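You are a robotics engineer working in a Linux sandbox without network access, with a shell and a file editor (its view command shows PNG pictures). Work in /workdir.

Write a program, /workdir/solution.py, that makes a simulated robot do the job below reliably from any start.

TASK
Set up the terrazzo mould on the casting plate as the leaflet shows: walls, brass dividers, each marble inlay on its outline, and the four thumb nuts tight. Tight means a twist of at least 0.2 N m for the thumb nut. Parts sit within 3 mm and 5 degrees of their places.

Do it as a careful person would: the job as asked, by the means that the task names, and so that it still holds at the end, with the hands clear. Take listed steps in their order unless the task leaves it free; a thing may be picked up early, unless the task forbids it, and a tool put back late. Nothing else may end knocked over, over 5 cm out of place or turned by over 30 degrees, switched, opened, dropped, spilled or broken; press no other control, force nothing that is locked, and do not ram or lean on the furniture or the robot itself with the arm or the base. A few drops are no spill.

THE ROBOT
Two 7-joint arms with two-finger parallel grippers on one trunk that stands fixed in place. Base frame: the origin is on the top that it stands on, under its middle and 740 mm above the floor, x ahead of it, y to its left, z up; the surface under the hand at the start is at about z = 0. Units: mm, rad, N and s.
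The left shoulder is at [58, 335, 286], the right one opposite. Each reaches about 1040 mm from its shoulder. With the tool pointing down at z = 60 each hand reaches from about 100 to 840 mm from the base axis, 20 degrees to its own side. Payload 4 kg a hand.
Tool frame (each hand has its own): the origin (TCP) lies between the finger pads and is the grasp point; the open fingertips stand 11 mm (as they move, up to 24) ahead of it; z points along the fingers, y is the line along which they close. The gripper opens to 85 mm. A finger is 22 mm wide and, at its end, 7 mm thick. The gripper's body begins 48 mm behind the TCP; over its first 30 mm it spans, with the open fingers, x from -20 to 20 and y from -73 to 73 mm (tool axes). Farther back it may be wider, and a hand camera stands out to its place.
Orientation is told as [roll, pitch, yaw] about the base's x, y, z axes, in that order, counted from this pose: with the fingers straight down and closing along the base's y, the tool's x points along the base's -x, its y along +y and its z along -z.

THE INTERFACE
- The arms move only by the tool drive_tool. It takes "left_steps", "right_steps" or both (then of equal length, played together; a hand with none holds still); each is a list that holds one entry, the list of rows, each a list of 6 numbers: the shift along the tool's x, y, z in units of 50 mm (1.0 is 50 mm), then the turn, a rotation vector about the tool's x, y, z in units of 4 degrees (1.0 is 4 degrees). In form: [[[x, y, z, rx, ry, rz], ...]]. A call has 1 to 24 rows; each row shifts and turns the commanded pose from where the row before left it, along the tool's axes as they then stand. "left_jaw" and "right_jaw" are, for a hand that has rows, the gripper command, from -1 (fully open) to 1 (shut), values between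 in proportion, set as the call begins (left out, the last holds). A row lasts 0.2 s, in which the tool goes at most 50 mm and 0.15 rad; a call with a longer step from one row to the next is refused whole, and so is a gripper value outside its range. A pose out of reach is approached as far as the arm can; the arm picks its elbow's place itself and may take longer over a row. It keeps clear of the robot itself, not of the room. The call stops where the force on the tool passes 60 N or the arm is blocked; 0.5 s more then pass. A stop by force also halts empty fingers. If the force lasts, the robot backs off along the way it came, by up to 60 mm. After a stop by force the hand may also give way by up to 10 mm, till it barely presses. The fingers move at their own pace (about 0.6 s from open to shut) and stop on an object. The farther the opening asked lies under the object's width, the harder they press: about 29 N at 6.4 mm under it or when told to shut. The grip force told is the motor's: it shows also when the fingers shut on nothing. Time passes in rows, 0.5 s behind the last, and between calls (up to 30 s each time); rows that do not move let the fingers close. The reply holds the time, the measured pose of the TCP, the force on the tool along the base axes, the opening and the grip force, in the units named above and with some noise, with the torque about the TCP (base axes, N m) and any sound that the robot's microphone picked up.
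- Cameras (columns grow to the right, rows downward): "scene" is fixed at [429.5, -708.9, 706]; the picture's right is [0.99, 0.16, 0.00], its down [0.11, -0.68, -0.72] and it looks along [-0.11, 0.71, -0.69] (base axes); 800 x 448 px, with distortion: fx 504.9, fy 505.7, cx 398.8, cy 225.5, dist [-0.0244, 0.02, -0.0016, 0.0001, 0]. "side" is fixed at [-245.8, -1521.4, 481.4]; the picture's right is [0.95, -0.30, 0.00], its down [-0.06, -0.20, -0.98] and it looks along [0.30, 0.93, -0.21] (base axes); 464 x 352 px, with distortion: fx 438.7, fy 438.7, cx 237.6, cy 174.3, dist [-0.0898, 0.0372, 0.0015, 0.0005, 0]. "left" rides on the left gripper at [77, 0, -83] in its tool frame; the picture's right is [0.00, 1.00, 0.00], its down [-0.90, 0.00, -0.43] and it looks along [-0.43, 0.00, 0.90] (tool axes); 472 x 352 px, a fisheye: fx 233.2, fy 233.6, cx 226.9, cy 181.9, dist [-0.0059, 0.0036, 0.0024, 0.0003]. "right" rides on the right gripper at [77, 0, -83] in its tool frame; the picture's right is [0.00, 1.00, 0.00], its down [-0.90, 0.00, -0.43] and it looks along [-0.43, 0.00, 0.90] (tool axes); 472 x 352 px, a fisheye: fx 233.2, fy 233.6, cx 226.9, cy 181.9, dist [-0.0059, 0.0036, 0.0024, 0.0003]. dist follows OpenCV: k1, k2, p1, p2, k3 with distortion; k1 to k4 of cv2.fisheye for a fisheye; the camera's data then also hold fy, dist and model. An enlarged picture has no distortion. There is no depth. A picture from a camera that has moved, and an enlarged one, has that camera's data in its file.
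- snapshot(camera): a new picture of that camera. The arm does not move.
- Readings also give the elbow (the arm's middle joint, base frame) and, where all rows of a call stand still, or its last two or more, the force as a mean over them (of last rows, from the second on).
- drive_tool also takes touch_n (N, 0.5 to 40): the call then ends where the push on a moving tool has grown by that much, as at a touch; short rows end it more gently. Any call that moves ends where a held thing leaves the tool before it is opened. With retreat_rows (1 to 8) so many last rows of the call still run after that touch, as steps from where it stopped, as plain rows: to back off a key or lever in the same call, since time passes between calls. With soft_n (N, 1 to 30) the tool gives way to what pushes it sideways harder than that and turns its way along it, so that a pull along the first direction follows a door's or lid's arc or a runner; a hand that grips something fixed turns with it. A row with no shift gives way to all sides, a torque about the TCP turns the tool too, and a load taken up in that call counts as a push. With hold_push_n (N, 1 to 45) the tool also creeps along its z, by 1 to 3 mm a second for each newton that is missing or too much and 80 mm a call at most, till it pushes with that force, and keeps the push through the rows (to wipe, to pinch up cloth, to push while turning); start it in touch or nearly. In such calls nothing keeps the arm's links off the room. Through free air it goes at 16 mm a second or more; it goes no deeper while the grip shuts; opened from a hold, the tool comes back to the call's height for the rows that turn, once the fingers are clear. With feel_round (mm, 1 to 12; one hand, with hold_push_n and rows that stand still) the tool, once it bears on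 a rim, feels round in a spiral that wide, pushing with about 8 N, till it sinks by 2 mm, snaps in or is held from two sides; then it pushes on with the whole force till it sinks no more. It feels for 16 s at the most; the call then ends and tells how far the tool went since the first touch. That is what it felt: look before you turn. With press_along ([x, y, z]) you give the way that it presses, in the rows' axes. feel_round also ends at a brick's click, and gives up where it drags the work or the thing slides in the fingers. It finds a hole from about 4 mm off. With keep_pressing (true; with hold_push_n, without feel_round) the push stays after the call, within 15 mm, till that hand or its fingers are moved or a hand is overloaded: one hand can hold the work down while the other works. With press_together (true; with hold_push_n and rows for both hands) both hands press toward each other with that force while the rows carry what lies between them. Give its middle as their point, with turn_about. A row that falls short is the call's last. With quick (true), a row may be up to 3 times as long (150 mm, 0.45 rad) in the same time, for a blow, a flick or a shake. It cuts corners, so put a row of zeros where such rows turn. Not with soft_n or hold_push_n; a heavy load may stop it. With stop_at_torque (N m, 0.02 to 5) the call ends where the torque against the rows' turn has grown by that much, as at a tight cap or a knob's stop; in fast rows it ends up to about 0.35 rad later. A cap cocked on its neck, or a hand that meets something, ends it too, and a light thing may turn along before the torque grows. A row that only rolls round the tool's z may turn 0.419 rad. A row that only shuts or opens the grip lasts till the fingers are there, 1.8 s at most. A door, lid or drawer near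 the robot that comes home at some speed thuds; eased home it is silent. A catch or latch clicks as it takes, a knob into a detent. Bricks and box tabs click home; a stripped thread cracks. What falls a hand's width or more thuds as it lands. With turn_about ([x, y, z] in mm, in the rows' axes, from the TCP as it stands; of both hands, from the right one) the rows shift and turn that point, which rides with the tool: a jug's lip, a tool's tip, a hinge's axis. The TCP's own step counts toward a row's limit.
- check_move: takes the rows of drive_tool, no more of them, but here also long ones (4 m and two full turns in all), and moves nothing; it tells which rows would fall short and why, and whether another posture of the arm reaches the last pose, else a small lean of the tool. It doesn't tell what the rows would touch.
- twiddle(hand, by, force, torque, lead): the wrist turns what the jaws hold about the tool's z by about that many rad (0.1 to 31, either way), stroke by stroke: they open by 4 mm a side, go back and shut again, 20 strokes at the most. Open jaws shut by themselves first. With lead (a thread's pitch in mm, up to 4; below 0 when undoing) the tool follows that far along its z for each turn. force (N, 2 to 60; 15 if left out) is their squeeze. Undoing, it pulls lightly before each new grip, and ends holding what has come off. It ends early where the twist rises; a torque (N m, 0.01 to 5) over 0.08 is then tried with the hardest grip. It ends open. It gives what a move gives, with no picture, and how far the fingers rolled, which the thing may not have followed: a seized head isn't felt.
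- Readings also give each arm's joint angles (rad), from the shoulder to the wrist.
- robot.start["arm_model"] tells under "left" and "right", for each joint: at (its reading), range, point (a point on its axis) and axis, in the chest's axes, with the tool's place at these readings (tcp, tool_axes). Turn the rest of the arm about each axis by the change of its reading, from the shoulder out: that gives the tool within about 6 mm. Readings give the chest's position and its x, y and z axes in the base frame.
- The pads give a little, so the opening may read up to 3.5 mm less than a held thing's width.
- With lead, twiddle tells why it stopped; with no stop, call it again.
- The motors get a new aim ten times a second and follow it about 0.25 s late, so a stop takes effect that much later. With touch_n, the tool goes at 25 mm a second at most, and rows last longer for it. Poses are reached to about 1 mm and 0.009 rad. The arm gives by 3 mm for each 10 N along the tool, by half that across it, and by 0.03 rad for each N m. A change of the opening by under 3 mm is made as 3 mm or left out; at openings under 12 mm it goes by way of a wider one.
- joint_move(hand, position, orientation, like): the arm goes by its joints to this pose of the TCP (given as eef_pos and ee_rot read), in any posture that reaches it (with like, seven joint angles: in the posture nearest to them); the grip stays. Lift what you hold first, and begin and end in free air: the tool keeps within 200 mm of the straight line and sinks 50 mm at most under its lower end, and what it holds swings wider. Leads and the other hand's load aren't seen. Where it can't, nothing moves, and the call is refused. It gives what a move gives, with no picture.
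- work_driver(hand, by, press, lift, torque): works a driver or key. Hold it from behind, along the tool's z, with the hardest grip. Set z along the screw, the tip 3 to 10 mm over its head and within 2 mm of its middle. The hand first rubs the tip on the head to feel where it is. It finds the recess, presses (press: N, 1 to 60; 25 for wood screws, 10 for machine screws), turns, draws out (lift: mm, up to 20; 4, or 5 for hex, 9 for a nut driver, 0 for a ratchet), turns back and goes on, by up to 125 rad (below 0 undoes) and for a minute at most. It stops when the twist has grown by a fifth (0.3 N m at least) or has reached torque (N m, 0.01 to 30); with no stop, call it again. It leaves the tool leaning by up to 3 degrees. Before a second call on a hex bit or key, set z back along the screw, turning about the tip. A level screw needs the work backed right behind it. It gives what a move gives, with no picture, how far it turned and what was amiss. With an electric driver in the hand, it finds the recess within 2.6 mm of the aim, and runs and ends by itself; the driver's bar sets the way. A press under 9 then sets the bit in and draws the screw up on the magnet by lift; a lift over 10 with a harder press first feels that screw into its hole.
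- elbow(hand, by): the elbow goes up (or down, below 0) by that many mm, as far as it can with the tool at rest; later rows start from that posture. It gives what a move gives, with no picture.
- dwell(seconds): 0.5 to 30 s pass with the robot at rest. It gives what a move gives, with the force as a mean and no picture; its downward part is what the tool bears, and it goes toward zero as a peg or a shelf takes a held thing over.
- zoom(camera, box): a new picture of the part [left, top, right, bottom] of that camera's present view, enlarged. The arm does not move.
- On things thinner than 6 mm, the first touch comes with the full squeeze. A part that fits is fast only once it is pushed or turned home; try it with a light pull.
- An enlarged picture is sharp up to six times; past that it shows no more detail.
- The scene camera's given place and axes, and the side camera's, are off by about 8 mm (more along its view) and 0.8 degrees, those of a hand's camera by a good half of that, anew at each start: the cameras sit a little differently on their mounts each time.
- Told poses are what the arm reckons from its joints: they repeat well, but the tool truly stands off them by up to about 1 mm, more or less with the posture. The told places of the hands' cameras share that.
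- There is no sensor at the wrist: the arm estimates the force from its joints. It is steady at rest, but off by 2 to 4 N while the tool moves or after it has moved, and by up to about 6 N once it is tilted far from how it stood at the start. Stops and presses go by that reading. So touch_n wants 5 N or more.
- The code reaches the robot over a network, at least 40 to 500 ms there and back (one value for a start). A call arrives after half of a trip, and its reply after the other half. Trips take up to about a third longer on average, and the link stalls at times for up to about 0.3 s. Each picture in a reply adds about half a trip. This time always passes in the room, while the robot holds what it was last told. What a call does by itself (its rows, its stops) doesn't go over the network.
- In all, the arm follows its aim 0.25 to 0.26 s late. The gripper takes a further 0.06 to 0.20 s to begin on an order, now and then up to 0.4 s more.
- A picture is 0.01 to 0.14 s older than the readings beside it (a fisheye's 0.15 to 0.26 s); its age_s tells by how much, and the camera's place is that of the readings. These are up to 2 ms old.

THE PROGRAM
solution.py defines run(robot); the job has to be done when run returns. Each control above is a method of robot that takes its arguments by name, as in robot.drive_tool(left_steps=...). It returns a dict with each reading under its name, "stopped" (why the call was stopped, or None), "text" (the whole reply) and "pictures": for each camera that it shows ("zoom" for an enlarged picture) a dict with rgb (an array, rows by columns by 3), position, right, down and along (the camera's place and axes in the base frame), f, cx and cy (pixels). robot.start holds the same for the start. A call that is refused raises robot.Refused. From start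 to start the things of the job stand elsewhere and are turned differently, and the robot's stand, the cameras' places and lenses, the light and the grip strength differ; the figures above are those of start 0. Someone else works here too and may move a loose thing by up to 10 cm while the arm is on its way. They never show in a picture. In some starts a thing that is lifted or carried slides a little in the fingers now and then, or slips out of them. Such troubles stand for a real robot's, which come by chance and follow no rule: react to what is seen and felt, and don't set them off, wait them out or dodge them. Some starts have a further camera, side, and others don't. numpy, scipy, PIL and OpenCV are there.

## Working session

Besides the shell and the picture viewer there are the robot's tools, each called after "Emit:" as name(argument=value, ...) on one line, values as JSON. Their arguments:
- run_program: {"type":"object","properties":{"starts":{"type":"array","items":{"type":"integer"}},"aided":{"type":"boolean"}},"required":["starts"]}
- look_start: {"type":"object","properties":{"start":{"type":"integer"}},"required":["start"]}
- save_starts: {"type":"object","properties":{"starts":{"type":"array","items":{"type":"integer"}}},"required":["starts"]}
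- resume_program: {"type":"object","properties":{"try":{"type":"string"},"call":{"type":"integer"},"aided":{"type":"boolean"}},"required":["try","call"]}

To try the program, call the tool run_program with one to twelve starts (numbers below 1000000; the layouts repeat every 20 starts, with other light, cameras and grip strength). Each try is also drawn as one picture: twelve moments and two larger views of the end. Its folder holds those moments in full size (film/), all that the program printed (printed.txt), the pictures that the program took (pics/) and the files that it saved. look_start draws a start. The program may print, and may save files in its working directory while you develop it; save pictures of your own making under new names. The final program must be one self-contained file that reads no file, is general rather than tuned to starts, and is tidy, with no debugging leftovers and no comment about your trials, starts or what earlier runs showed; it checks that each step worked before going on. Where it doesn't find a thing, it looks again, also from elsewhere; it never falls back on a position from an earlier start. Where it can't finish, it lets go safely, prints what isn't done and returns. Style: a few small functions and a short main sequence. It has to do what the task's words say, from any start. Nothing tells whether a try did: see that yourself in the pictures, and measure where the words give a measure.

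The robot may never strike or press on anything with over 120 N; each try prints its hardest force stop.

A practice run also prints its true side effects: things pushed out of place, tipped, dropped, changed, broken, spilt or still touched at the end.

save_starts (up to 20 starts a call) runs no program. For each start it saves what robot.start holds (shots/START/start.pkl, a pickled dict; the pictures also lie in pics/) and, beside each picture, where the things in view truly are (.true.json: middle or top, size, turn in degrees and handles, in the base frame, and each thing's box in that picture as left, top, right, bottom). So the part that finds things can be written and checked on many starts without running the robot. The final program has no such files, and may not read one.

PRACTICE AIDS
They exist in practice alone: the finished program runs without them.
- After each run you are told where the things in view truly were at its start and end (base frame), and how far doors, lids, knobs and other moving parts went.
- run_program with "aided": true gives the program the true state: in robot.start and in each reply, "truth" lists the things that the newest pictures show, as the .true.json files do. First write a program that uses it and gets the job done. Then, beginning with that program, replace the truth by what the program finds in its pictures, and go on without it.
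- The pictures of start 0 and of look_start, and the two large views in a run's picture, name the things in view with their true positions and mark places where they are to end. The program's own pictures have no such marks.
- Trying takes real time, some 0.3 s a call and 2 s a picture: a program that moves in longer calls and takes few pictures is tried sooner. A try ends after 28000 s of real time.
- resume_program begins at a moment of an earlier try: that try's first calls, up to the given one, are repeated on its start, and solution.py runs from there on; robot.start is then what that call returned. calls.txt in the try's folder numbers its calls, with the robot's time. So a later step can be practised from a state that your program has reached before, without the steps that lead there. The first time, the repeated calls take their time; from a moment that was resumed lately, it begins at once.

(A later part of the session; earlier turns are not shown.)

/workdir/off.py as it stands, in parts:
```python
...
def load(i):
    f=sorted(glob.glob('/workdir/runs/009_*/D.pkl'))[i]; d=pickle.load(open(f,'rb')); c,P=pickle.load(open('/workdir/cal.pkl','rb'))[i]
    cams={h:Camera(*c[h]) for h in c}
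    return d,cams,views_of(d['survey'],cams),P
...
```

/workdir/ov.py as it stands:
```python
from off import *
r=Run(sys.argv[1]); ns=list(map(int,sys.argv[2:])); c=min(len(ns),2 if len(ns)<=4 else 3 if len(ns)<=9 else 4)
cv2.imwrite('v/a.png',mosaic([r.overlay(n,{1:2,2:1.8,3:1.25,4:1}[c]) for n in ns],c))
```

```bash
cd /workdir; ls runs; ls runs/011_start0 runs/011_start0/film; cat runs/011_start0/log.txt | cut -c1-200 | sed -n 1,400p | tail -220
```

```text
002_start0
003_start0
004_start0
005_start0
006_start0
007_start0
008_start0
009_start21
009_start22
009_start27
009_start30
009_start35
009_start36
010_start0
010_start2
011_start0
011_start2
runs/011_start0:
calls.txt
film
film.png
fits.pkl
log.txt
pics
printed.txt
solution.py
states.pkl
views.pkl

runs/011_start0/film:
00_0s.png
01_22s.png
02_56s.png
03_75s.png
04_104s.png
05_151s.png
06_189s.png
07_226s.png
08_284s.png
09_336s.png
10_423s.png
11_491s.png
     #137 l 24  t262 [375.6, 410.6, 117.8] F [1.2, 0.2, -1.4] g 50.0  {"left joints allow a turn about the tool's z of": [3.84, -4.887]}
     #138 l 14  t266 [206.4, 484.2, 119.7] F [1.8, -1.2, 0.6] g 50.0  {"left joints allow a turn about the tool's z of": [5.061, -4.538]}
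     #139 l 2  t267 [205.3, 485.1, 119.8] F [1.9, -1.4, 0.6] g 50.0  {"left joints allow a turn about the tool's z of": [5.061, -4.538]}
    fit [140] end wall 0.45 [196.3, 460.0, -0.0, -0.0, -0.0, 67.5] d [-1.3, -0.2, 0.0, 0.0, -0.0, -0.5]
    fit [140] end wall 0.42 [196.4, 460.0, -0.0, 0.0, 0.0, -112.5] d [1.3, 0.2, 0.0, 0.0, 0.0, -0.4]
 LOOK_FOR end wall [196.62 461.28  -0.  ]
     #141 l 8  t269 [197.4, 540.7, 221.1] F [1.8, -1.8, -0.6] g 50.0  {"left joints allow a turn about the tool's z of": [3.491, -2.443]}
     #142 l 1 {'left_jaw': -1.0} t271 [197.5, 540.7, 221.0] F [1.9, -1.9, -0.7] g 85.2  {"left joints allow a turn about the tool's z of": [3.491, -2.443]}
  find end wall 1 [(0.72, [187.2, 464.7, 0.0, 67.6])]
  plan left c9.8 off19 d18 p-15 r0 o25 RELAY [187.2, 464.7, 0.0, -0.0, -0.0, 67.6]
     #146 l 1 {'left_jaw': -0.18} t274 [197.5, 540.7, 221.0] F [1.8, -1.8, -0.4] g 50.0  {"left joints allow a turn about the tool's z of": [3.491, -2.443]}
     #147 l 8  t276 [204.9, 508.0, 116.4] F [0.8, -1.2, -0.1] g 50.0  {"left joints allow a turn about the tool's z of": [5.061, -4.538]}
     #148 l 2  t277 [205.2, 508.8, 118.0] F [0.7, -0.7, -0.3] g 50.0  {"left joints allow a turn about the tool's z of": [5.061, -4.538]}
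    fit [149] end wall 0.80 [187.4, 464.2, 0.0, -0.0, -0.0, 67.5] d [-0.4, -0.4, 0.0, -0.0, -0.0, -0.1]
    fit [149] end wall 0.67 [187.4, 464.2, 0.0, 0.0, 0.0, -112.5] d [0.4, 0.4, -0.0, 0.0, 0.0, -0.1]
  plan left c9.9 off19 d18 p-15 r0 o25 RELAY [187.4, 464.2, 0.0, -0.0, -0.0, 67.5]
  pick
     #151 l 1 {'left_jaw': 0.41} t279 [205.2, 508.8, 118.0] F [1.5, -0.5, 0.1] g 25.2  {"left joints allow a turn about the tool's z of": [5.061, -4.538]}
     #152 l 3  t280 [199.8, 493.8, 61.0] F [1.7, -0.7, -2.2] g 25.2  {"left joints allow a turn about the tool's z of": [5.061, -4.538]}
    settled [0.2, -0.1, 0.1, 0.0, 0.2, 0.1]
     #153 l 11 {'touch_n': 7.0} t283 [197.2, 487.8, 34.2] F [2.7, -0.4, -0.3] g 25.2  {"left joints allow a turn about the tool's z of": [5.061, -4.538]}
     #154 l 2  t284 [197.0, 486.5, 32.9] F [2.4, -0.2, 0.0] g 25.2  {"left joints allow a turn about the tool's z of": [5.061, -4.538]}
    settled [0.5, -0.3, -0.7, 0.0, 0.2, 0.1]
     #155 l 1 {'left_jaw': 1.0} t286 [197.0, 486.5, 33.0] F [1.9, 0.0, -0.2] g 10.0  {"left joints allow a turn about the tool's z of": [5.061, -4.538]}
     #156 l 5  t287 [200.1, 494.4, 61.1] F [1.0, -1.6, -0.8] g 10.0  {"left joints allow a turn about the tool's z of": [5.061, -4.538]}
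  set_down
     #157 l 9  t290 [291.8, 341.8, 73.9] F [0.5, -0.5, 0.7] g 10.0  {"left joints allow a turn about the tool's z of": [5.585, -4.014]}
     #158 l 2  t291 [292.7, 341.6, 45.4] F [1.3, -1.2, 1.3] g 10.0  {"left joints allow a turn about the tool's z of": [5.411, -3.665]}
     #159 l 10 {'touch_n': 7.0} t294 [293.2, 341.7, 33.1] F [0.6, 0.3, 1.8] g 10.0 STOP stopped in row 8 (left hand): the force on the tool changed by as much as was asked; the commanded pose now lies
     #160 l 1 {'left_jaw': 0.44} t295 [293.3, 341.8, 33.1] F [0.4, 0.2, 1.5] g 24.0  {"left joints allow a turn about the tool's z of": [5.411, -3.665]}
     #161 l 3  t296 [292.3, 341.4, 83.2] F [1.7, -0.8, -1.0] g 24.0  {"left joints allow a turn about the tool's z of": [5.585, -4.014]}
  approach
     #162 l 14  t300 [269.6, 570.0, 320.4] F [1.6, -1.2, -1.5] g 24.0  {"left joints allow a turn about the tool's z of": [3.84, -2.269]}
  plan right c2.6 off-20 d18 p0 r0 o25  [280.0, 320.0, 0.0, 0.0, 0.0, 60.0]
     #164 r 1 {'right_jaw': -0.18} t301 [269.7, -569.5, 321.6] F [0.3, -0.8, -0.3] g 50.4  {"right joints allow a turn about the tool's z of": [2.269, -3.665]}
     #165 r 24  t306 [541.6, -102.4, 197.5] F [-0.4, -1.2, 0.1] g 50.0  {"right joints allow a turn about the tool's z of": [3.316, -4.189]}
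     #166 r 17  t310 [269.1, 302.5, 120.4] F [-0.3, -1.0, 1.2] g 50.0  {"right joints allow a turn about the tool's z of": [2.967, -3.665]}
     #167 r 2  t312 [271.0, 302.9, 121.2] F [-0.4, -0.9, 0.4] g 50.0  {"right joints allow a turn about the tool's z of": [2.967, -3.491]}
    fit [168] green round inlay 0.72 [197.2, 295.1, -0.0, 0.0, -0.0, -0.0] d [1.3, -1.7, -0.0, 0.0, 0.0, -0.0]
    fit [168] end wall 0.85 [282.7, 320.5, -0.0, 0.0, -0.0, 59.9] d [1.8, -2.1, -0.0, 0.0, -0.0, -0.1]
    fit [168] end wall 0.70 [282.6, 320.4, -0.0, -0.0, 0.0, -120.1] d [-1.7, 2.1, -0.0, -0.0, 0.0, -0.1]
  plan right c2.7 off-20 d18 p0 r0 o25  [282.7, 320.5, -0.0, 0.0, -0.0, 59.9]
  pick
     #170 r 1 {'right_jaw': 0.41} t314 [270.9, 302.8, 120.9] F [-0.4, -0.9, 0.4] g 25.2  {"right joints allow a turn about the tool's z of": [2.967, -3.491]}
     #171 r 3  t315 [272.8, 303.0, 61.9] F [-0.5, -0.6, 0.4] g 25.2  {"right joints allow a turn about the tool's z of": [3.142, -3.665]}
    settled [0.1, -0.2, 0.3, 0.2, -0.1, 0.1]
     #172 r 11 {'touch_n': 7.0} t318 [272.7, 303.3, 33.6] F [-0.4, -0.2, 0.0] g 25.2  {"right joints allow a turn about the tool's z of": [3.142, -3.665]}
    settled [-0.1, 0.0, -0.5, 0.2, -0.1, -0.0]
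     #173 r 1 {'right_jaw': 1.0} t319 [272.1, 303.4, 34.2] F [-0.6, -0.3, -0.3] g 10.0  {"right joints allow a turn about the tool's z of": [3.142, -3.665]}
     #174 r 5  t320 [272.9, 303.7, 62.1] F [-0.5, 0.5, -1.1] g 10.0  {"right joints allow a turn about the tool's z of": [3.142, -3.665]}
  set_in
     #175 r 24  t326 [277.1, 5.1, 94.3] F [0.2, -1.3, 0.2] g 10.0  {"right joints allow a turn about the tool's z of": [5.76, -2.443]}
     #176 r 12  t329 [404.3, 120.0, 97.1] F [0.3, -0.6, 0.0] g 10.0  {"right joints allow a turn about the tool's z of": [5.934, -1.571]}
     #177 r 2  t330 [404.5, 121.2, 98.3] F [-0.3, -0.8, -0.5] g 10.0  {"right joints allow a turn about the tool's z of": [5.934, -1.571]}
    fit [178] end wall 0.81 [385.1, 121.1, 64.8, 2.4, -0.8, -179.5] d [-0.5, 0.1, 0.6, 2.5, -0.9, 0.3]
    fit [178] mould 0.88 [386.3, 1.3, 16.1, -0.3, 0.7, -89.9] d [-1.6, 1.5, 0.1, -0.3, 0.7, 0.1]
     #179 r 2  t332 [405.5, 120.5, 84.7] F [-0.2, -1.0, -0.2] g 10.0  {"right joints allow a turn about the tool's z of": [5.934, -1.571]}
    settled [0.2, -0.2, 0.5, -0.2, -0.3, -0.0]
     #180 r 20 {'touch_n': 7.0} t336 [406.0, 120.0, 49.6] F [-0.4, -1.4, 2.6] g 10.0  {"right joints allow a turn about the tool's z of": [5.934, -1.571]}
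     #181 r 1 {'right_jaw': 0.67} t338 [406.0, 120.0, 47.7] F [-0.7, -1.2, -0.2] g 14.0  {"right joints allow a turn about the tool's z of": [5.934, -1.571]}
     #182 r 4  t339 [404.7, 120.2, 111.7] F [-1.2, -1.5, 0.1] g 14.0  {"right joints allow a turn about the tool's z of": [5.934, -1.571]}
PUT long divider [0.0, 0.0, 0.0, 0.0, 0.0, 0.0] call 183 real 436
  approach
  plan right c0.5 off0 d18 p0 r0 o18  [370.5, -229.7, 6.0, -0.0, -0.0, 0.1]
     #185 r 1 {'right_jaw': -0.18} t341 [404.7, 120.2, 111.4] F [-1.3, -1.6, 0.1] g 50.0  {"right joints allow a turn about the tool's z of": [5.934, -1.571]}
     #186 r 24  t346 [379.1, -218.6, 154.5] F [-0.1, -1.1, -0.6] g 50.0  {"right joints allow a turn about the tool's z of": [4.189, -4.712]}
     #187 r 3  t348 [372.5, -229.8, 156.1] F [0.0, -1.1, 0.2] g 50.0  {"right joints allow a turn about the tool's z of": [4.189, -4.887]}
     #188 r 2  t349 [371.0, -229.8, 157.1] F [0.0, -0.8, -0.3] g 50.0  {"right joints allow a turn about the tool's z of": [4.189, -4.887]}
    fit [189] long divider 0.88 [368.5, -230.0, 6.0, -0.0, -0.0, -0.0] d [-2.0, -0.3, 0.0, -0.0, -0.0, -0.1]
    fit [189] short divider 0.89 [385.7, -350.2, 6.0, -0.0, -0.0, 0.0] d [-1.5, -0.2, 0.0, -0.0, 0.0, -0.2]
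    fit [189] short divider 0.90 [386.3, -310.4, 6.0, -0.0, -0.0, -0.0] d [-0.6, -0.3, -0.0, -0.0, 0.0, -0.2]
    fit [189] short divider 0.89 [386.2, -270.5, 6.0, -0.0, -0.0, 0.1] d [-0.6, -0.3, -0.0, 0.0, 0.0, -0.1]
    fit [189] red square inlay 0.81 [475.3, -180.1, -0.0, -0.0, -0.0, 84.5] d [-0.2, 2.5, -0.0, -0.0, -0.0, 0.1]
  plan right c0.5 off0 d18 p0 r0 o18  [368.5, -230.0, 6.0, -0.0, -0.0, -0.0]
  pick
     #191 r 1 {'right_jaw': 0.58} t351 [370.5, -229.8, 157.3] F [-0.5, -1.2, -0.1] g 18.0  {"right joints allow a turn about the tool's z of": [4.189, -4.887]}
     #192 r 4  t352 [368.0, -229.6, 68.8] F [0.5, -0.9, -0.3] g 18.0  {"right joints allow a turn about the tool's z of": [4.014, -4.538]}
     #193 r 2  t353 [367.8, -229.9, 67.7] F [0.4, -0.8, -0.2] g 18.0  {"right joints allow a turn about the tool's z of": [4.014, -4.538]}
     #194 r 2  t354 [369.0, -229.8, 67.5] F [0.4, -1.0, -0.2] g 18.0  {"right joints allow a turn about the tool's z of": [4.014, -4.538]}
     #195 r 2  t355 [369.1, -229.8, 67.5] F [0.3, -1.0, -0.2] g 18.0  {"right joints allow a turn about the tool's z of": [4.014, -4.538]}
     #196 r 2  t356 [368.5, -230.0, 68.0] F [0.5, -0.9, -0.1] g 18.0  {"right joints allow a turn about the tool's z of": [4.014, -4.712]}
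    settled [-0.0, 0.0, 0.0, -0.2, 0.1, -0.0]
     #197 r 12 {'touch_n': 7.0} t360 [367.7, -229.9, 35.9] F [0.8, -0.9, 0.6] g 18.0  {"right joints allow a turn about the tool's z of": [4.014, -4.712]}
     #198 r 2  t361 [369.0, -229.8, 36.3] F [0.5, -0.8, 0.4] g 18.0  {"right joints allow a turn about the tool's z of": [4.014, -4.712]}
     #199 r 2  t362 [368.2, -229.9, 36.3] F [0.3, -0.8, 0.2] g 18.0  {"right joints allow a turn about the tool's z of": [4.014, -4.712]}
    settled [0.3, 0.1, 0.3, 0.3, -0.0, 0.1]
     #200 r 1 {'right_jaw': 1.0} t363 [368.1, -229.9, 36.3] F [-0.6, -1.3, 0.2] g 2.8  {"right joints allow a turn about the tool's z of": [4.014, -4.712]}
     #201 r 5  t364 [368.4, -229.8, 67.3] F [0.0, -1.1, -1.4] g 2.8  {"right joints allow a turn about the tool's z of": [4.014, -4.538]}
  set_in
     #202 r 20  t369 [384.7, -0.3, 94.0] F [0.5, -2.0, -1.2] g 2.8  {"right joints allow a turn about the tool's z of": [4.712, -3.316]}
     #203 r 2  t370 [384.8, -0.3, 94.2] F [0.5, -2.0, -1.2] g 2.8  {"right joints allow a turn about the tool's z of": [4.712, -3.316]}
    fit [204] long divider 0.83 [387.5, -7.1, 65.9, -0.0, 8.3, 90.1] d [-6.8, -2.6, 1.8, 0.2, 8.4, 0.3]
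    fit [204] mould 0.91 [386.8, -1.1, 15.1, -0.3, 0.3, -89.9] d [0.7, 1.9, -0.9, -0.3, 0.3, 0.1]
     #205 r 3  t372 [385.1, 1.4, 77.2] F [0.5, -1.0, -1.6] g 2.8  {"right joints allow a turn about the tool's z of": [4.887, -3.316]}
     #206 r 2  t373 [383.8, 1.4, 76.7] F [0.6, -1.0, -1.5] g 2.8  {"right joints allow a turn about the tool's z of": [4.887, -3.316]}
    settled [0.1, 0.4, -0.3, -0.0, 0.3, 0.2]
     #207 r 19 {'touch_n': 7.0} t376 [384.5, 1.4, 59.0] F [0.2, -1.1, 1.0] g 2.8 STOP stopped in row 12 (right hand): the force on the tool changed by as much as was asked; the commanded pose now lies
     #208 r 1 {'right_jaw': 0.67} t378 [384.4, 1.4, 58.9] F [0.2, -1.1, 0.6] g 14.0  {"right joints allow a turn about the tool's z of": [4.887, -3.316]}
     #209 r 3  t379 [383.9, 1.5, 104.3] F [0.3, -1.8, 0.7] g 14.0  {"right joints allow a turn about the tool's z of": [4.887, -3.316]}
PUT short divider [-58.0, 0.0, 0.0, 0.0, 0.0, 90.0] call 210 real 482
  approach
  plan right c0.9 off20 d18 p0 r0 o18  [385.7, -350.2, 6.0, -0.0, -0.0, 0.0]
     #212 r 1 {'right_jaw': -0.18} t381 [383.7, 1.4, 103.8] F [0.3, -1.8, 0.7] g 50.0  {"right joints allow a turn about the tool's z of": [4.887, -3.316]}
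     #213 r 16  t385 [404.7, -349.9, 122.1] F [0.5, 0.3, 1.4] g 50.0  {"right joints allow a turn about the tool's z of": [4.363, -4.363]}
     #214 r 2  t386 [406.1, -350.5, 123.2] F [0.6, -0.1, 1.2] g 50.0  {"right joints allow a turn about the tool's z of": [4.363, -4.363]}
    fit [215] short divider 0.92 [385.5, -351.2, 6.0, -0.0, -0.0, 0.2] d [-0.2, -1.0, 0.0, 0.0, 0.0, 0.2]
    fit [215] short divider 0.78 [385.4, -311.4, 6.0, 0.0, -0.0, 0.3] d [-0.9, -1.0, 0.0, 0.0, 0.0, 0.3]
    fit [215] short divider 0.79 [385.4, -271.3, 6.0, 0.0, -0.0, 0.2] d [-0.8, -0.9, 0.0, 0.0, -0.0, 0.1]
  plan right c0.9 off20 d18 p0 r0 o18  [385.5, -351.2, 6.0, -0.0, -0.0, 0.2]
  pick
     #217 r 1 {'right_jaw': 0.58} t388 [406.0, -350.6, 123.3] F [0.8, -0.1, 1.3] g 18.0  {"right joints allow a turn about the tool's z of": [4.363, -4.363]}
     #218 r 3  t389 [405.5, -351.3, 67.9] F [-0.1, -1.2, 0.2] g 18.0  {"right joints allow a turn about the tool's z of": [4.363, -4.189]}
    settled [0.0, -0.2, -0.1, 0.1, 0.0, -0.1]
     #219 r 12 {'touch_n': 7.0} t392 [405.4, -350.9, 35.5] F [0.2, -1.1, 0.6] g 18.0  {"right joints allow a turn about the tool's z of": [4.363, -4.189]}
    settled [0.1, 0.2, -0.5, 0.1, 0.1, 0.2]
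     #220 r 1 {'right_jaw': 1.0} t394 [405.5, -350.5, 35.6] F [0.4, 0.9, 0.3] g 3.2  {"right joints allow a turn about the tool's z of": [4.363, -4.189]}
     #221 r 6  t395 [405.1, -351.6, 68.6] F [0.6, -2.0, -0.8] g 2.8  {"right joints allow a turn about the tool's z of": [4.363, -4.189]}
  set_in
     #222 r 24  t401 [374.8, -80.7, 93.8] F [0.6, -1.7, -0.6] g 2.8  {"right joints allow a turn about the tool's z of": [5.934, -2.443]}
     #223 r 12  t404 [366.4, 57.5, 94.0] F [-0.4, -1.7, -1.4] g 2.8  {"right joints allow a turn about the tool's z of": [6.109, -1.745]}
     #224 r 2  t405 [365.2, 57.6, 94.2] F [0.2, -1.9, -1.2] g 2.8  {"right joints allow a turn about the tool's z of": [6.109, -1.745]}
    fit [225] short divider 0.82 [380.2, 59.0, 60.7, -1.0, -0.2, -179.8] d [4.9, -1.2, -3.5, -0.8, -0.0, 0.1]
    fit [225] mould 0.58 [386.6, 0.7, 15.6, 0.3, -0.1, -89.8] d [-1.0, 1.7, -0.4, 0.3, -0.1, 0.2]
     #226 r 2  t406 [371.7, 58.4, 82.3] F [0.6, -1.8, -0.4] g 2.8  {"right joints allow a turn about the tool's z of": [6.109, -1.745]}
     #227 r 2  t408 [370.7, 57.9, 82.1] F [0.7, -2.0, -0.3] g 2.8  {"right joints allow a turn about the tool's z of": [6.109, -1.745]}
    settled [-0.5, 0.0, 0.1, -0.2, 0.3, -0.0]
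     #228 r 20 {'touch_n': 7.0} t412 [370.6, 57.9, 53.3] F [-1.2, -2.2, 1.8] g 2.8 STOP stopped in row 19 (right hand): the force on the tool changed by as much as was asked; the commanded pose now li
     #229 r 1 {'right_jaw': 0.67} t413 [371.1, 58.0, 53.3] F [0.4, -1.6, 0.1] g 14.0  {"right joints allow a turn about the tool's z of": [6.109, -1.745]}
     #230 r 3  t414 [371.0, 57.5, 108.4] F [-0.3, -1.3, -0.2] g 14.0  {"right joints allow a turn about the tool's z of": [6.109, -1.745]}
PUT short divider [0.0, 0.0, 0.0, 0.0, 0.0, 90.0] call 231 real 544
  approach
  plan right c0.9 off20 d18 p0 r0 o18  [385.4, -311.4, 6.0, 0.0, -0.0, 0.3]
     #233 r 1 {'right_jaw': -0.18} t416 [370.8, 57.5, 108.6] F [0.1, -1.4, -0.1] g 50.0  {"right joints allow a turn about the tool's z of": [6.109, -1.745]}
     #234 r 24  t422 [408.8, -299.6, 121.9] F [0.5, -1.3, -0.1] g 50.0  {"right joints allow a turn about the tool's z of": [4.363, -4.363]}
     #235 r 3  t423 [403.9, -310.7, 122.8] F [0.2, -1.6, -0.6] g 50.0  {"right joints allow a turn about the tool's z of": [4.363, -4.363]}
     #236 r 2  t424 [405.0, -311.4, 122.7] F [-0.3, -1.7, -0.2] g 50.0  {"right joints allow a turn about the tool's z of": [4.363, -4.363]}
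    fit [237] short divider 0.93 [385.6, -311.2, 6.0, 0.0, 0.0, 0.1] d [0.2, 0.2, 0.0, 0.0, 0.0, -0.2]
    fit [237] short divider 0.81 [385.5, -271.3, 6.0, 0.0, -0.0, 0.2] d [0.1, 0.1, 0.0, 0.0, 0.0, 0.0]
  plan right c0.9 off20 d18 p0 r0 o18  [385.6, -311.2, 6.0, 0.0, 0.0, 0.1]
  pick
     #239 r 1 {'right_jaw': 0.58} t426 [405.2, -311.6, 122.7] F [-0.4, -1.9, -0.3] g 18.0  {"right joints allow a turn about the tool's z of": [4.363, -4.363]}
     #240 r 3  t427 [405.8, -310.7, 67.5] F [-1.1, -0.8, 0.6] g 18.0  {"right joints allow a turn about the tool's z of": [4.189, -4.363]}
    settled [-0.2, 0.4, -0.5, 0.2, 0.1, 0.2]
     #241 r 12 {'touch_n': 7.0} t430 [405.3, -310.7, 35.6] F [0.6, -1.1, 1.1] g 18.0  {"right joints allow a turn about the tool's z of": [4.189, -4.363]}
    settled [0.3, 0.4, -0.4, -0.1, -0.0, -0.2]
     #242 r 1 {'right_jaw': 1.0} t432 [405.4, -310.6, 35.6] F [0.5, -0.8, 1.3] g 2.8  {"right joints allow a turn about the tool's z of": [4.189, -4.363]}
     #243 r 6  t434 [405.4, -311.8, 68.0] F [1.0, -1.1, -1.0] g 2.8  {"right joints allow a turn about the tool's z of": [4.189, -4.363]}
  set_in
     #244 r 17  t438 [405.0, -0.5, 93.3] F [0.0, -1.1, -0.7] g 2.8  {"right joints allow a turn about the tool's z of": [3.142, -4.712]}
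     #245 r 2  t439 [405.0, 0.6, 94.3] F [0.0, -0.8, -0.6] g 2.8  {"right joints allow a turn about the tool's z of": [3.142, -4.712]}
    fit [246] short divider 0.71 [383.2, -1.5, 64.2, 0.4, 2.9, 0.3] d [-1.9, -2.0, -0.0, 0.5, 3.1, 0.2]
    fit [246] mould 0.61 [385.0, -1.2, 14.2, -0.6, 0.3, -90.0] d [0.9, 0.1, -1.8, -0.6, 0.3, 0.0]
     #247 r 2  t440 [405.7, 0.2, 77.9] F [0.0, -0.7, -0.3] g 2.8  {"right joints allow a turn about the tool's z of": [3.142, -4.712]}
     #248 r 2  t441 [405.9, 0.5, 78.0] F [0.5, -0.8, -0.1] g 2.8  {"right joints allow a turn about the tool's z of": [3.142, -4.712]}
    settled [-0.3, -0.3, -0.2, 0.1, 0.1, -0.2]
     #249 r 19 {'touch_n': 7.0} t446 [406.2, 0.6, 44.5] F [0.2, -1.0, 1.4] g 2.8 STOP stopped in row 19 (right hand): the force on the tool changed by as much as was asked; the commanded pose now lies
     #250 r 1 {'right_jaw': 0.67} t447 [406.2, 0.6, 44.5] F [0.2, -1.0, 1.0] g 14.0  {"right joints allow a turn about the tool's z of": [3.142, -4.887]}
     #251 r 4  t449 [405.8, 0.5, 105.6] F [-0.5, -1.3, -0.6] g 14.0  {"right joints allow a turn about the tool's z of": [3.142, -4.712]}
PUT short divider [58.0, 0.0, 0.0, 0.0, 0.0, 90.0] call 252 real 603
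  approach
  plan right c0.9 off20 d18 p0 r0 o18  [385.5, -271.3, 6.0, 0.0, -0.0, 0.2]
     #254 r 1 {'right_jaw': -0.18} t450 [405.7, 0.5, 105.3] F [-0.2, -1.5, -0.7] g 50.0  {"right joints allow a turn about the tool's z of": [3.142, -4.712]}
     #255 r 11  t453 [405.7, -270.8, 122.7] F [0.1, -1.9, -0.6] g 50.0  {"right joints allow a turn about the tool's z of": [4.189, -4.538]}
     #256 r 2  t454 [405.8, -270.7, 123.0] F [0.0, -1.9, -0.7] g 50.0  {"right joints allow a turn about the tool's z of": [4.189, -4.538]}
    fit [257] short divider 0.93 [385.7, -271.2, 6.0, 0.0, 0.0, 0.2] d [0.2, 0.0, 0.0, 0.0, 0.0, -0.1]
  plan right c1.1 off20 d18 p0 r0 o18  [385.7, -271.2, 6.0, 0.0, 0.0, 0.2]
  pick
     #259 r 1 {'right_jaw': 0.58} t456 [405.8, -270.7, 122.9] F [0.1, -1.9, -0.7] g 18.0  {"right joints allow a turn about the tool's z of": [4.189, -4.538]}
     #260 r 3  t458 [405.2, -270.9, 68.6] F [0.0, -1.0, 0.2] g 18.0  {"right joints allow a turn about the tool's z of": [4.014, -4.363]}
    settled [0.5, 0.3, 0.6, 0.0, -0.2, -0.2]
     #261 r 12 {'touch_n': 7.0} t461 [405.8, -271.3, 35.5] F [0.4, -1.6, 0.5] g 18.0  {"right joints allow a turn about the tool's z of": [4.014, -4.363]}
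    settled [-0.1, -0.1, -0.5, 0.0, -0.2, -0.2]
     #262 r 1 {'right_jaw': 1.0} t462 [405.8, -270.7, 35.5] F [-0.7, 2.0, 1.1] g 3.2  {"right joints allow a turn about the tool's z of": [4.014, -4.363]}
     #263 r 6  t464 [406.0, -272.1, 68.0] F [0.0, -1.5, -0.5] g 2.8  {"right joints allow a turn about the tool's z of": [4.014, -4.363]}
  set_in
     #264 r 14  t467 [404.7, -57.9, 92.4] F [1.3, -1.4, -0.4] g 2.8  {"right joints allow a turn about the tool's z of": [3.316, -4.712]}
     #265 r 2  t468 [404.5, -58.0, 94.6] F [1.2, -1.7, -1.0] g 2.8  {"right joints allow a turn about the tool's z of": [3.316, -4.712]}
    fit [266] short divider 0.59 [383.2, -57.9, 68.3, 0.5, 3.7, -2.4] d [-1.4, 0.1, 3.8, 0.8, 4.1, -2.1]
    fit [266] mould 0.72 [385.3, -1.6, 15.3, -0.3, 0.4, -89.8] d [1.3, 0.4, -0.7, -0.3, 0.4, 0.2]
     #267 r 2  t470 [404.8, -58.3, 75.9] F [0.4, -1.8, 0.9] g 2.8  {"right joints allow a turn about the tool's z of": [3.491, -4.712]}
    settled [0.3, 0.4, 0.4, -0.2, 0.4, -0.0]
     #268 r 20 {'touch_n': 7.0} t473 [404.8, -58.9, 56.3] F [0.3, -1.6, 0.4] g 2.8 STOP stopped in row 13 (right hand): the force on the tool changed by as much as was asked; the commanded pose now li
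     #269 r 1 {'right_jaw': 0.67} t474 [405.5, -58.7, 56.4] F [0.1, -1.6, -0.4] g 14.0  {"right joints allow a turn about the tool's z of": [3.491, -4.712]}
     #270 r 3  t475 [405.4, -58.7, 103.1] F [0.1, -1.8, -1.2] g 14.0  {"right joints allow a turn about the tool's z of": [3.491, -4.712]}
PUT black hexagon inlay [-87.0, 29.0, 0.0, 0.0, 0.0, 0.0] call 271 real 654
  approach
  plan right c8.2 off0 d18 p0 r0 o41 RELAY [160.3, 132.1, -0.0, 0.0, -0.0, 18.7]
     #273 r 1 {'right_jaw': -0.18} t477 [405.3, -58.7, 102.6] F [0.1, -1.8, -1.1] g 50.0  {"right joints allow a turn about the tool's z of": [3.491, -4.712]}
     #274 r 11  t480 [160.1, 132.0, 87.7] F [0.2, -0.8, 0.3] g 50.0  {"right joints allow a turn about the tool's z of": [2.618, -5.061]}
     #275 r 2  t481 [160.4, 132.1, 89.1] F [0.3, -0.3, 0.5] g 50.0  {"right joints allow a turn about the tool's z of": [2.618, -5.061]}
    fit [276] black hexagon inlay 0.74 [161.6, 130.4, -0.0, 0.0, 0.0, 18.5] d [0.6, -2.0, 0.0, 0.0, 0.0, -0.1]
  plan right c8.2 off0 d18 p0 r0 o41 RELAY [161.6, 130.4, -0.0, 0.0, 0.0, 18.5]
  pick
     #278 r 1 {'right_jaw': 0.04} t483 [160.4, 132.0, 88.9] F [0.2, -0.4, 0.4] g 40.8  {"right joints allow a turn about the tool's z of": [2.618, -5.061]}
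     #279 r 2  t484 [162.3, 130.5, 60.0] F [-0.6, -0.9, -0.4] g 40.8  {"right joints allow a turn about the tool's z of": [2.618, -5.061]}
     #280 r 2  t485 [161.3, 129.9, 60.3] F [-0.8, -1.1, -0.2] g 40.8  {"right joints allow a turn about the tool's z of": [2.618, -5.061]}
    settled [0.4, -0.4, 0.2, -0.1, 0.1, 0.0]
     #281 r 12 {'touch_n': 7.0} t488 [161.4, 129.9, 29.3] F [-0.4, -0.6, 0.2] g 40.8  {"right joints allow a turn about the tool's z of": [2.618, -5.061]}
    settled [0.3, -0.4, -0.3, 0.0, 0.1, 0.0]
     #282 r 1 {'right_jaw': 1.0} t489 [161.4, 130.0, 29.5] F [-0.3, -0.7, 0.6] g 26.0  {"right joints allow a turn about the tool's z of": [2.618, -5.061]}
     #283 r 5  t491 [161.2, 130.4, 59.8] F [-0.1, -1.1, 0.0] g 26.0  {"right joints allow a turn about the tool's z of": [2.618, -5.061]}
  TROUBLE in put : no room to set down the black hexagon inlay
Traceback (most recent call last):
  File "solution.py", line 1224, in run
    try: globals().get('_main', _run)(_Robot(robot))
         ~~~~~~~~~~~~~~~~~~~~~~~~~~~~^^^^^^^^^^^^^^^
  File "solution.py", line 1154, in run
    put(bench, kind, place)
    ~~~^^^^^^^^^^^^^^^^^^^^
  File "solution.py", line 1186, in g
    try: r = f(*a, **k)
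             ~^^^^^^^^^
  File "solution.py", line 1139, in put
    set_down(bench, arm, kind, held, free_spot(bench.arms, arm, kind, plan.grip, target, bench.solids()))
                                     ~~~~~~~~~^^^^^^^^^^^^^^^^^^^^^^^^^^^^^^^^^^^^^^^^^^^^^^^^^^^^^^^^^^
  File "solution.py", line 912, in free_spot
    raise Trouble(f"no room to set down the {kind.name}")
<run_path>.Trouble: no room to set down the black hexagon inlay

END real 746 cpu 126 calls 283 pics 53
```

View /workdir/start0/pics/000_scene.png

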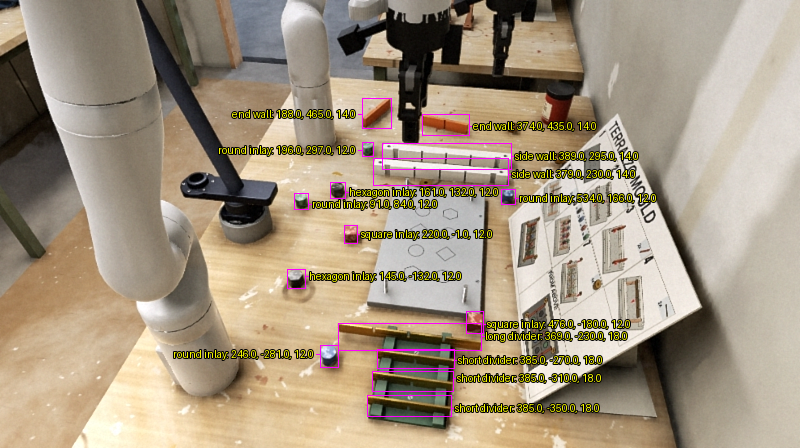

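```bash
cd /workdir && grep -n "fit.*\(wall\|divider\|mould\)" runs/011_start0/log.txt | grep -B1 mould | cut -c1-150; python ov.py 011_0 178 204 225 246 266 $(grep -m1 -B1 mould runs/011_start0/log.txt | head -1 | sed 's/.*fit \[\([0-9]*\)\].*/\1/')
```

```text
82:    fit [81] side wall 0.71 [314.1, -0.4, 75.5, 0.9, -0.0, -89.6] d [-0.2, -0.4, -0.9, 0.9, -0.0, 0.1]
83:    fit [81] mould 0.83 [383.2, -0.5, 16.1, -0.0, 0.5, -89.9] d [0.2, -1.7, 0.1, -0.0, 0.5, 0.1]
--
115:    fit [103] side wall 0.69 [454.4, -1.1, 76.0, 0.5, 0.2, 89.9] d [-1.5, 0.7, -1.2, 0.5, 0.3, -0.0]
116:    fit [103] mould 0.85 [385.1, -0.1, 16.3, 0.2, -0.4, -90.0] d [-0.3, 0.2, 0.3, 0.2, -0.4, 0.0]
--
148:    fit [128] end wall 0.76 [383.7, -122.1, 63.8, 0.4, 0.2, -0.1] d [-1.2, -0.7, -0.8, 0.3, 0.3, -0.3]
149:    fit [128] mould 0.87 [384.2, -1.5, 16.2, -0.0, -0.6, -90.2] d [1.2, -0.7, 0.2, -0.0, -0.6, -0.2]
--
214:    fit [178] end wall 0.81 [385.1, 121.1, 64.8, 2.4, -0.8, -179.5] d [-0.5, 0.1, 0.6, 2.5, -0.9, 0.3]
215:    fit [178] mould 0.88 [386.3, 1.3, 16.1, -0.3, 0.7, -89.9] d [-1.6, 1.5, 0.1, -0.3, 0.7, 0.1]
--
251:    fit [204] long divider 0.83 [387.5, -7.1, 65.9, -0.0, 8.3, 90.1] d [-6.8, -2.6, 1.8, 0.2, 8.4, 0.3]
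252:    fit [204] mould 0.91 [386.8, -1.1, 15.1, -0.3, 0.3, -89.9] d [0.7, 1.9, -0.9, -0.3, 0.3, 0.1]
--
281:    fit [225] short divider 0.82 [380.2, 59.0, 60.7, -1.0, -0.2, -179.8] d [4.9, -1.2, -3.5, -0.8, -0.0, 0.1]
282:    fit [225] mould 0.58 [386.6, 0.7, 15.6, 0.3, -0.1, -89.8] d [-1.0, 1.7, -0.4, 0.3, -0.1, 0.2]
--
310:    fit [246] short divider 0.71 [383.2, -1.5, 64.2, 0.4, 2.9, 0.3] d [-1.9, -2.0, -0.0, 0.5, 3.1, 0.2]
311:    fit [246] mould 0.61 [385.0, -1.2, 14.2, -0.6, 0.3, -90.0] d [0.9, 0.1, -1.8, -0.6, 0.3, 0.0]
--
337:    fit [266] short divider 0.59 [383.2, -57.9, 68.3, 0.5, 3.7, -2.4] d [-1.4, 0.1, 3.8, 0.8, 4.1, -2.1]
338:    fit [266] mould 0.72 [385.3, -1.6, 15.3, -0.3, 0.4, -89.8] d [1.3, 0.4, -0.7, -0.3, 0.4, 0.2]
```

View /workdir/v/a.png

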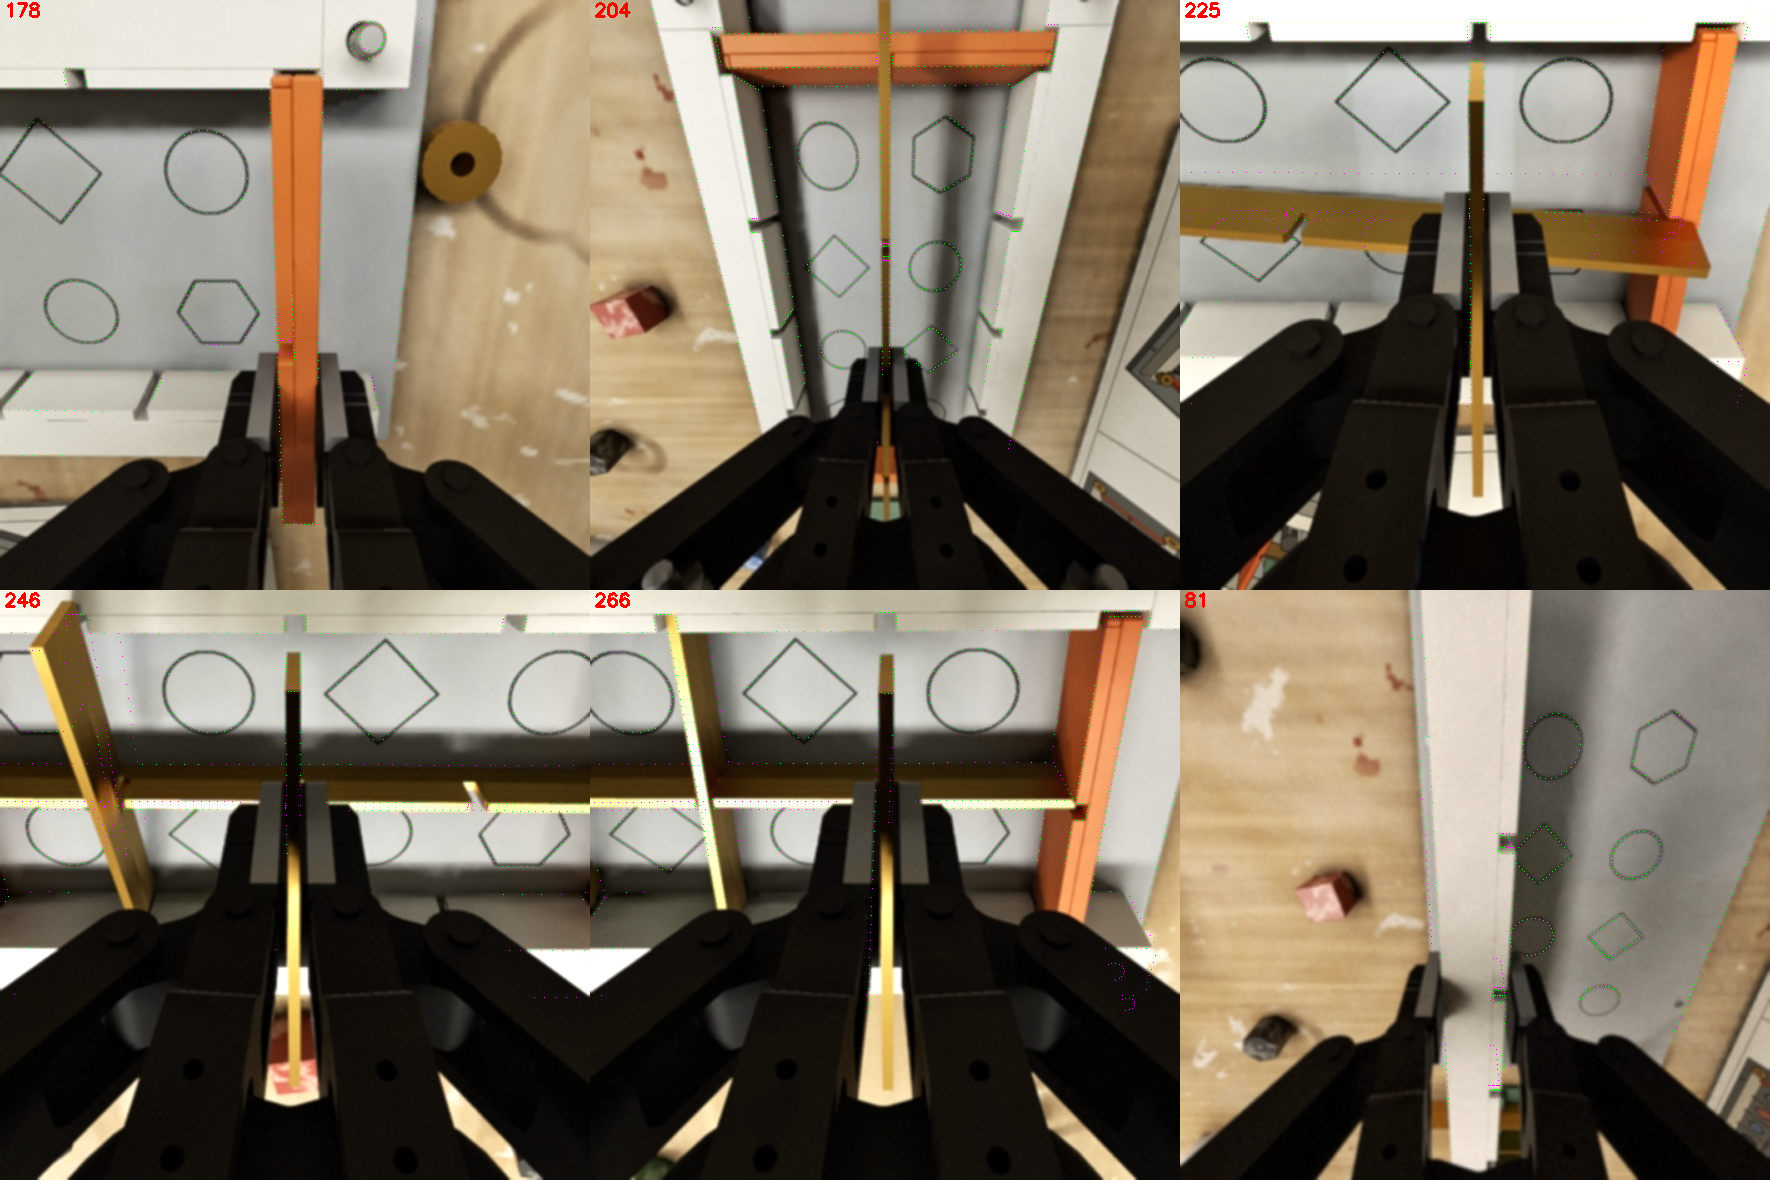

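```bash
cd /workdir && for r in 006 007 008; do echo == $r; tail -32 runs/${r}_start0/solution.py | cut -c1-220; echo -- ; cut -c1-420 runs/${r}_start0/printed.txt | tail -25; done; python - <<'E'
import json
t=json.load(open('/workdir/shots/0/pics/000_scene.true.json')) if __import__('os').path.exists('/workdir/shots/0/pics/000_scene.true.json') else None
print(json.dumps(t)[:900])
E
```

```text
== 006
        cam=p+R@[77,0,-83]; A=R@np.array([[0,1,0],[-0.9028,0,-0.43],[-0.43,0,0.9028]]).T
        v=A.T@(np.array(pt)-cam); r=np.hypot(v[0],v[1]); th=np.arctan2(r,v[2])
        u=np.array([C['cx'],C['cy']])+C['f']*th*v[:2]/max(r,1e-9)
        box=[max(0,u[0]-half),max(0,u[1]-half),min(472,u[0]+half),min(352,u[1]+half)]
        r=s.r.zoom(camera=h,box=[int(x) for x in box]); z=dict(r['pictures']['zoom']); z['tcp']=s.pose(h); z['q']=s.last[h+'_joint angles']; z['hand']=h; z['truth']=r.get('truth'); z['box']=box
        s.P.setdefault(tag,[]).append(z); return z
    def view(s,h,pt,dist,yaw,pitch=0.0):
        R=tool(yaw,pitch); ray=R@np.array([-0.26,0,0.966])
        p=np.array(pt)-dist*ray-R@[77,0,-83]
        s.go(h,p,R); s.go(h,p,R)
import sys
A=np.array([[0,1,0],[-0.9028,0,-0.43],[-0.43,0,0.9028]]).T
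def run(robot):
    so=sys.stdout; sys.stdout=open('log.txt','w')
    b=Bot(robot); h='left'
    def show(tag,p,Rb,pic=False):
        q,R=b.pose(h); e=''
        if pic:
            z=robot.zoom(camera=h,box=[200,150,260,210])['pictures']['zoom']; R=np.c_[z['right'],z['down'],z['along']]@A.T
            e=np.round(Rot.from_matrix(R@R0).as_euler('xyz',degrees=True),2)
        print(tag,q,np.round(Rot.from_matrix(R@Rb.T).as_rotvec()*1000,1),e)
    def mv(row): b.last=robot.drive_tool(left_steps=[[list(np.array(row)/[50,50,50,.0698,.0698,.0698])]])
    for p,yaw in (([400,100,150],0.6),([380,0,100],1.5708)):
        Rb=tool(yaw); b.go(h,p,Rb); show('start',p,Rb,True)
        if yaw<1:
            for i in range(14): mv([.3,0,0,0,0,0]); show(' x.3',p,Rb)
        for ax in range(3):
            for i in range(4):
                r=[0]*6; r[3+ax]=0.004; mv(r); show(f' r{ax} .004',p,Rb,True)
            for i in range(2):
                r=[0]*6; r[3+ax]=-0.008; mv(r); show(f' r{ax} -.008',p,Rb,True)
    sys.stdout.close(); sys.stdout=so
--
== 007
    def view(s,h,pt,dist,yaw,pitch=0.0):
        R=tool(yaw,pitch); ray=R@np.array([-0.26,0,0.966])
        p=np.array(pt)-dist*ray-R@[77,0,-83]
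        s.go(h,p,R); s.go(h,p,R)
import sys
def run(robot):
    so=sys.stdout; sys.stdout=open('log.txt','w')
    b=Bot(robot)
    def shot(tag,h,pt,d,yaw,pitch=.26,half=42):
        R=tool(yaw,pitch); ray=R@np.array([-0.26,0,0.966])
        p=np.array(pt)-d*ray-R@[77,0,-83]
        if np.linalg.norm(p-b.pose(h)[0])>100: b.go(h,b.pose(h)[0]*[1,1,0]+[0,0,150],b.pose(h)[1]); b.go(h,p*[1,1,0]+[0,0,150],R)
        b.go(h,p,R); b.last=robot.dwell(seconds=.5); b.zoom(tag,h,pt,half)
    b.go('left',[400,300,200],tool(1.57))
    u=np.array([np.cos(np.radians(1)),np.sin(np.radians(1)),0])
    for s in (-130,-58,0,130): shot('wall','left',np.array([379,230,28])+u*s,180,1.57)
    for s in (-120,0): shot('wallside','left',np.array([379,220,14])+u*s,200,1.57,-.55)
    u=np.array([np.cos(np.radians(167)),np.sin(np.radians(167)),0])
    for s in (-50,0,50): shot('end','left',np.array([374,435,28])+u*s,180,1.57)
    shot('endside','left',[374,435,14],200,1.35,-.55,75)
    shot('nut','left',[512,437,12],170,1.57)
    shot('nut','left',[512,437,8],200,1.57,-.7)
    b.go('left',[400,400,250],tool(1.57))
    for x,y in ((455,-141),(315,-141)):
        shot('stud','right',[x,y,50],190,-1.57)
    shot('stud','right',[315,-141,36],200,-1.57,-.6)
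    for x in (369-105,369,369+58): shot('long','right',[x,-230,30],180,-1.57)
    shot('longside','right',[369-70,-230,18],200,-1.57,-.6,75)
    shot('shortside','right',[385,-270,18],200,-1.57,-.45,75)
    shot('rack','right',[385,-290,18],260,-1.57,.26,90)
    pickle.dump(b.P,open('P.pkl','wb'))
    sys.stdout.close(); sys.stdout=so
--
== 008
import sys
def run(robot):
    so=sys.stdout; sys.stdout=open('log.txt','w')
    b=Bot(robot)
    def shot(tag,h,pt,d,yaw,pitch=.26,half=42):
        R=tool(yaw,pitch); ray=R@np.array([-0.26,0,0.966])
        p=np.array(pt)-d*ray-R@[77,0,-83]
        b.go(h,p,R); b.last=robot.dwell(seconds=.5); b.zoom(tag,h,pt,half)
    S=robot.start['pictures']['scene']
    def sc(tag,pt,half):
        v=(np.array(pt)-S['position'])@np.c_[S['right'],S['down'],S['along']]; u=v[:2]/v[2]*S['f']+[S['cx'],S['cy']]
        z=dict(robot.zoom(camera='scene',box=[int(u[0]-half*1.5),int(u[1]-half),int(u[0]+half*1.5),int(u[1]+half)])['pictures']['zoom']); z['tcp']=b.pose('right'); z['gap']=b.last['right_finger_gap']; b.P.setdefault(tag,
    b.go('left',[400,300,200],tool(1.57))
    shot('nut','left',[528,456,18],170,1.57)
    shot('nut','left',[528,456,9],230,1.57,-.8)
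    b.go('left',[400,300,300],tool(1.57))
    shot('env','left',[640,490,50],420,1.2,-.3,90)
    shot('env','left',[640,490,50],330,0.3,-.3,90)
    b.go('left',[400,200,300],tool(1.57))
    shot('env','left',[0,0,50],420,3.14,-.6,90)
    shot('env','left',[0,0,50],420,3.9,-.6,90)
    b.go('left',[400,400,300],tool(3.14))
    p=S['position']+S['along']*620+S['down']*40
    z=S['down']/np.linalg.norm(S['down']); x=S['along']-z*(z@S['along']); x/=np.linalg.norm(x)
    R=np.c_[x,np.cross(z,x),z]
    b.go('right',p,R)
    for j in (-1,0.25,0.85):
        b.go('right',p,R,jaw=j); b.last=robot.dwell(seconds=1); sc('grip',p-z*45,75); print(j,b.last['right_finger_gap'])
    R=R@Rot.from_rotvec([0,0,1.5708]).as_matrix(); b.go('right',p,R); sc('grip',p-z*90,110)
    for j in (0.7,0.5,0,-.5,-.9): b.go('right',p,R,jaw=j); b.last=robot.dwell(seconds=1); print(j,b.last['right_finger_gap'])
    pickle.dump(b.P,open('P.pkl','wb'))
    sys.stdout.close(); sys.stdout=so
--
{"time_s": 0.0, "things": [{"name": "side wall", "centre": [379.0, 230.0, 14.0], "size": [306.0, 24.0, 28.0], "yaw": -179.0, "tilt": 0, "foot_top_z": [0.0, 28.0], "box": [373, 158, 508, 185]}, {"name": "end wall", "centre": [374.0, 435.0, 14.0], "size": [123.0, 10.0, 28.0], "yaw": 167.0, "tilt": 0, "foot_top_z": [0.0, 28.0], "box": [422, 114, 469, 135]}, {"name": "side wall", "centre": [389.0, 295.0, 14.0], "size": [306.0, 24.0, 28.0], "yaw": -179.0, "tilt": 0, "foot_top_z": [0.0, 28.0], "box": [382, 143, 511, 169]}, {"name": "end wall", "centre": [188.0, 465.0, 14.0], "size": [123.0, 10.0, 28.0], "yaw": 68.0, "tilt": 0, "foot_top_z": [0.0, 28.0], "box": [362, 98, 391, 128]}, {"name": "long divider", "centre": [369.0, -230.0, 18.0], "size": [238.0, 3.0, 24.0], "yaw": 0.0, "tilt": 0, "foot_top_z": [6.0, 30.0], "box": [338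, 323, 481, 350]}, {"name": "short divider", "centre": [385.0, -270.
```

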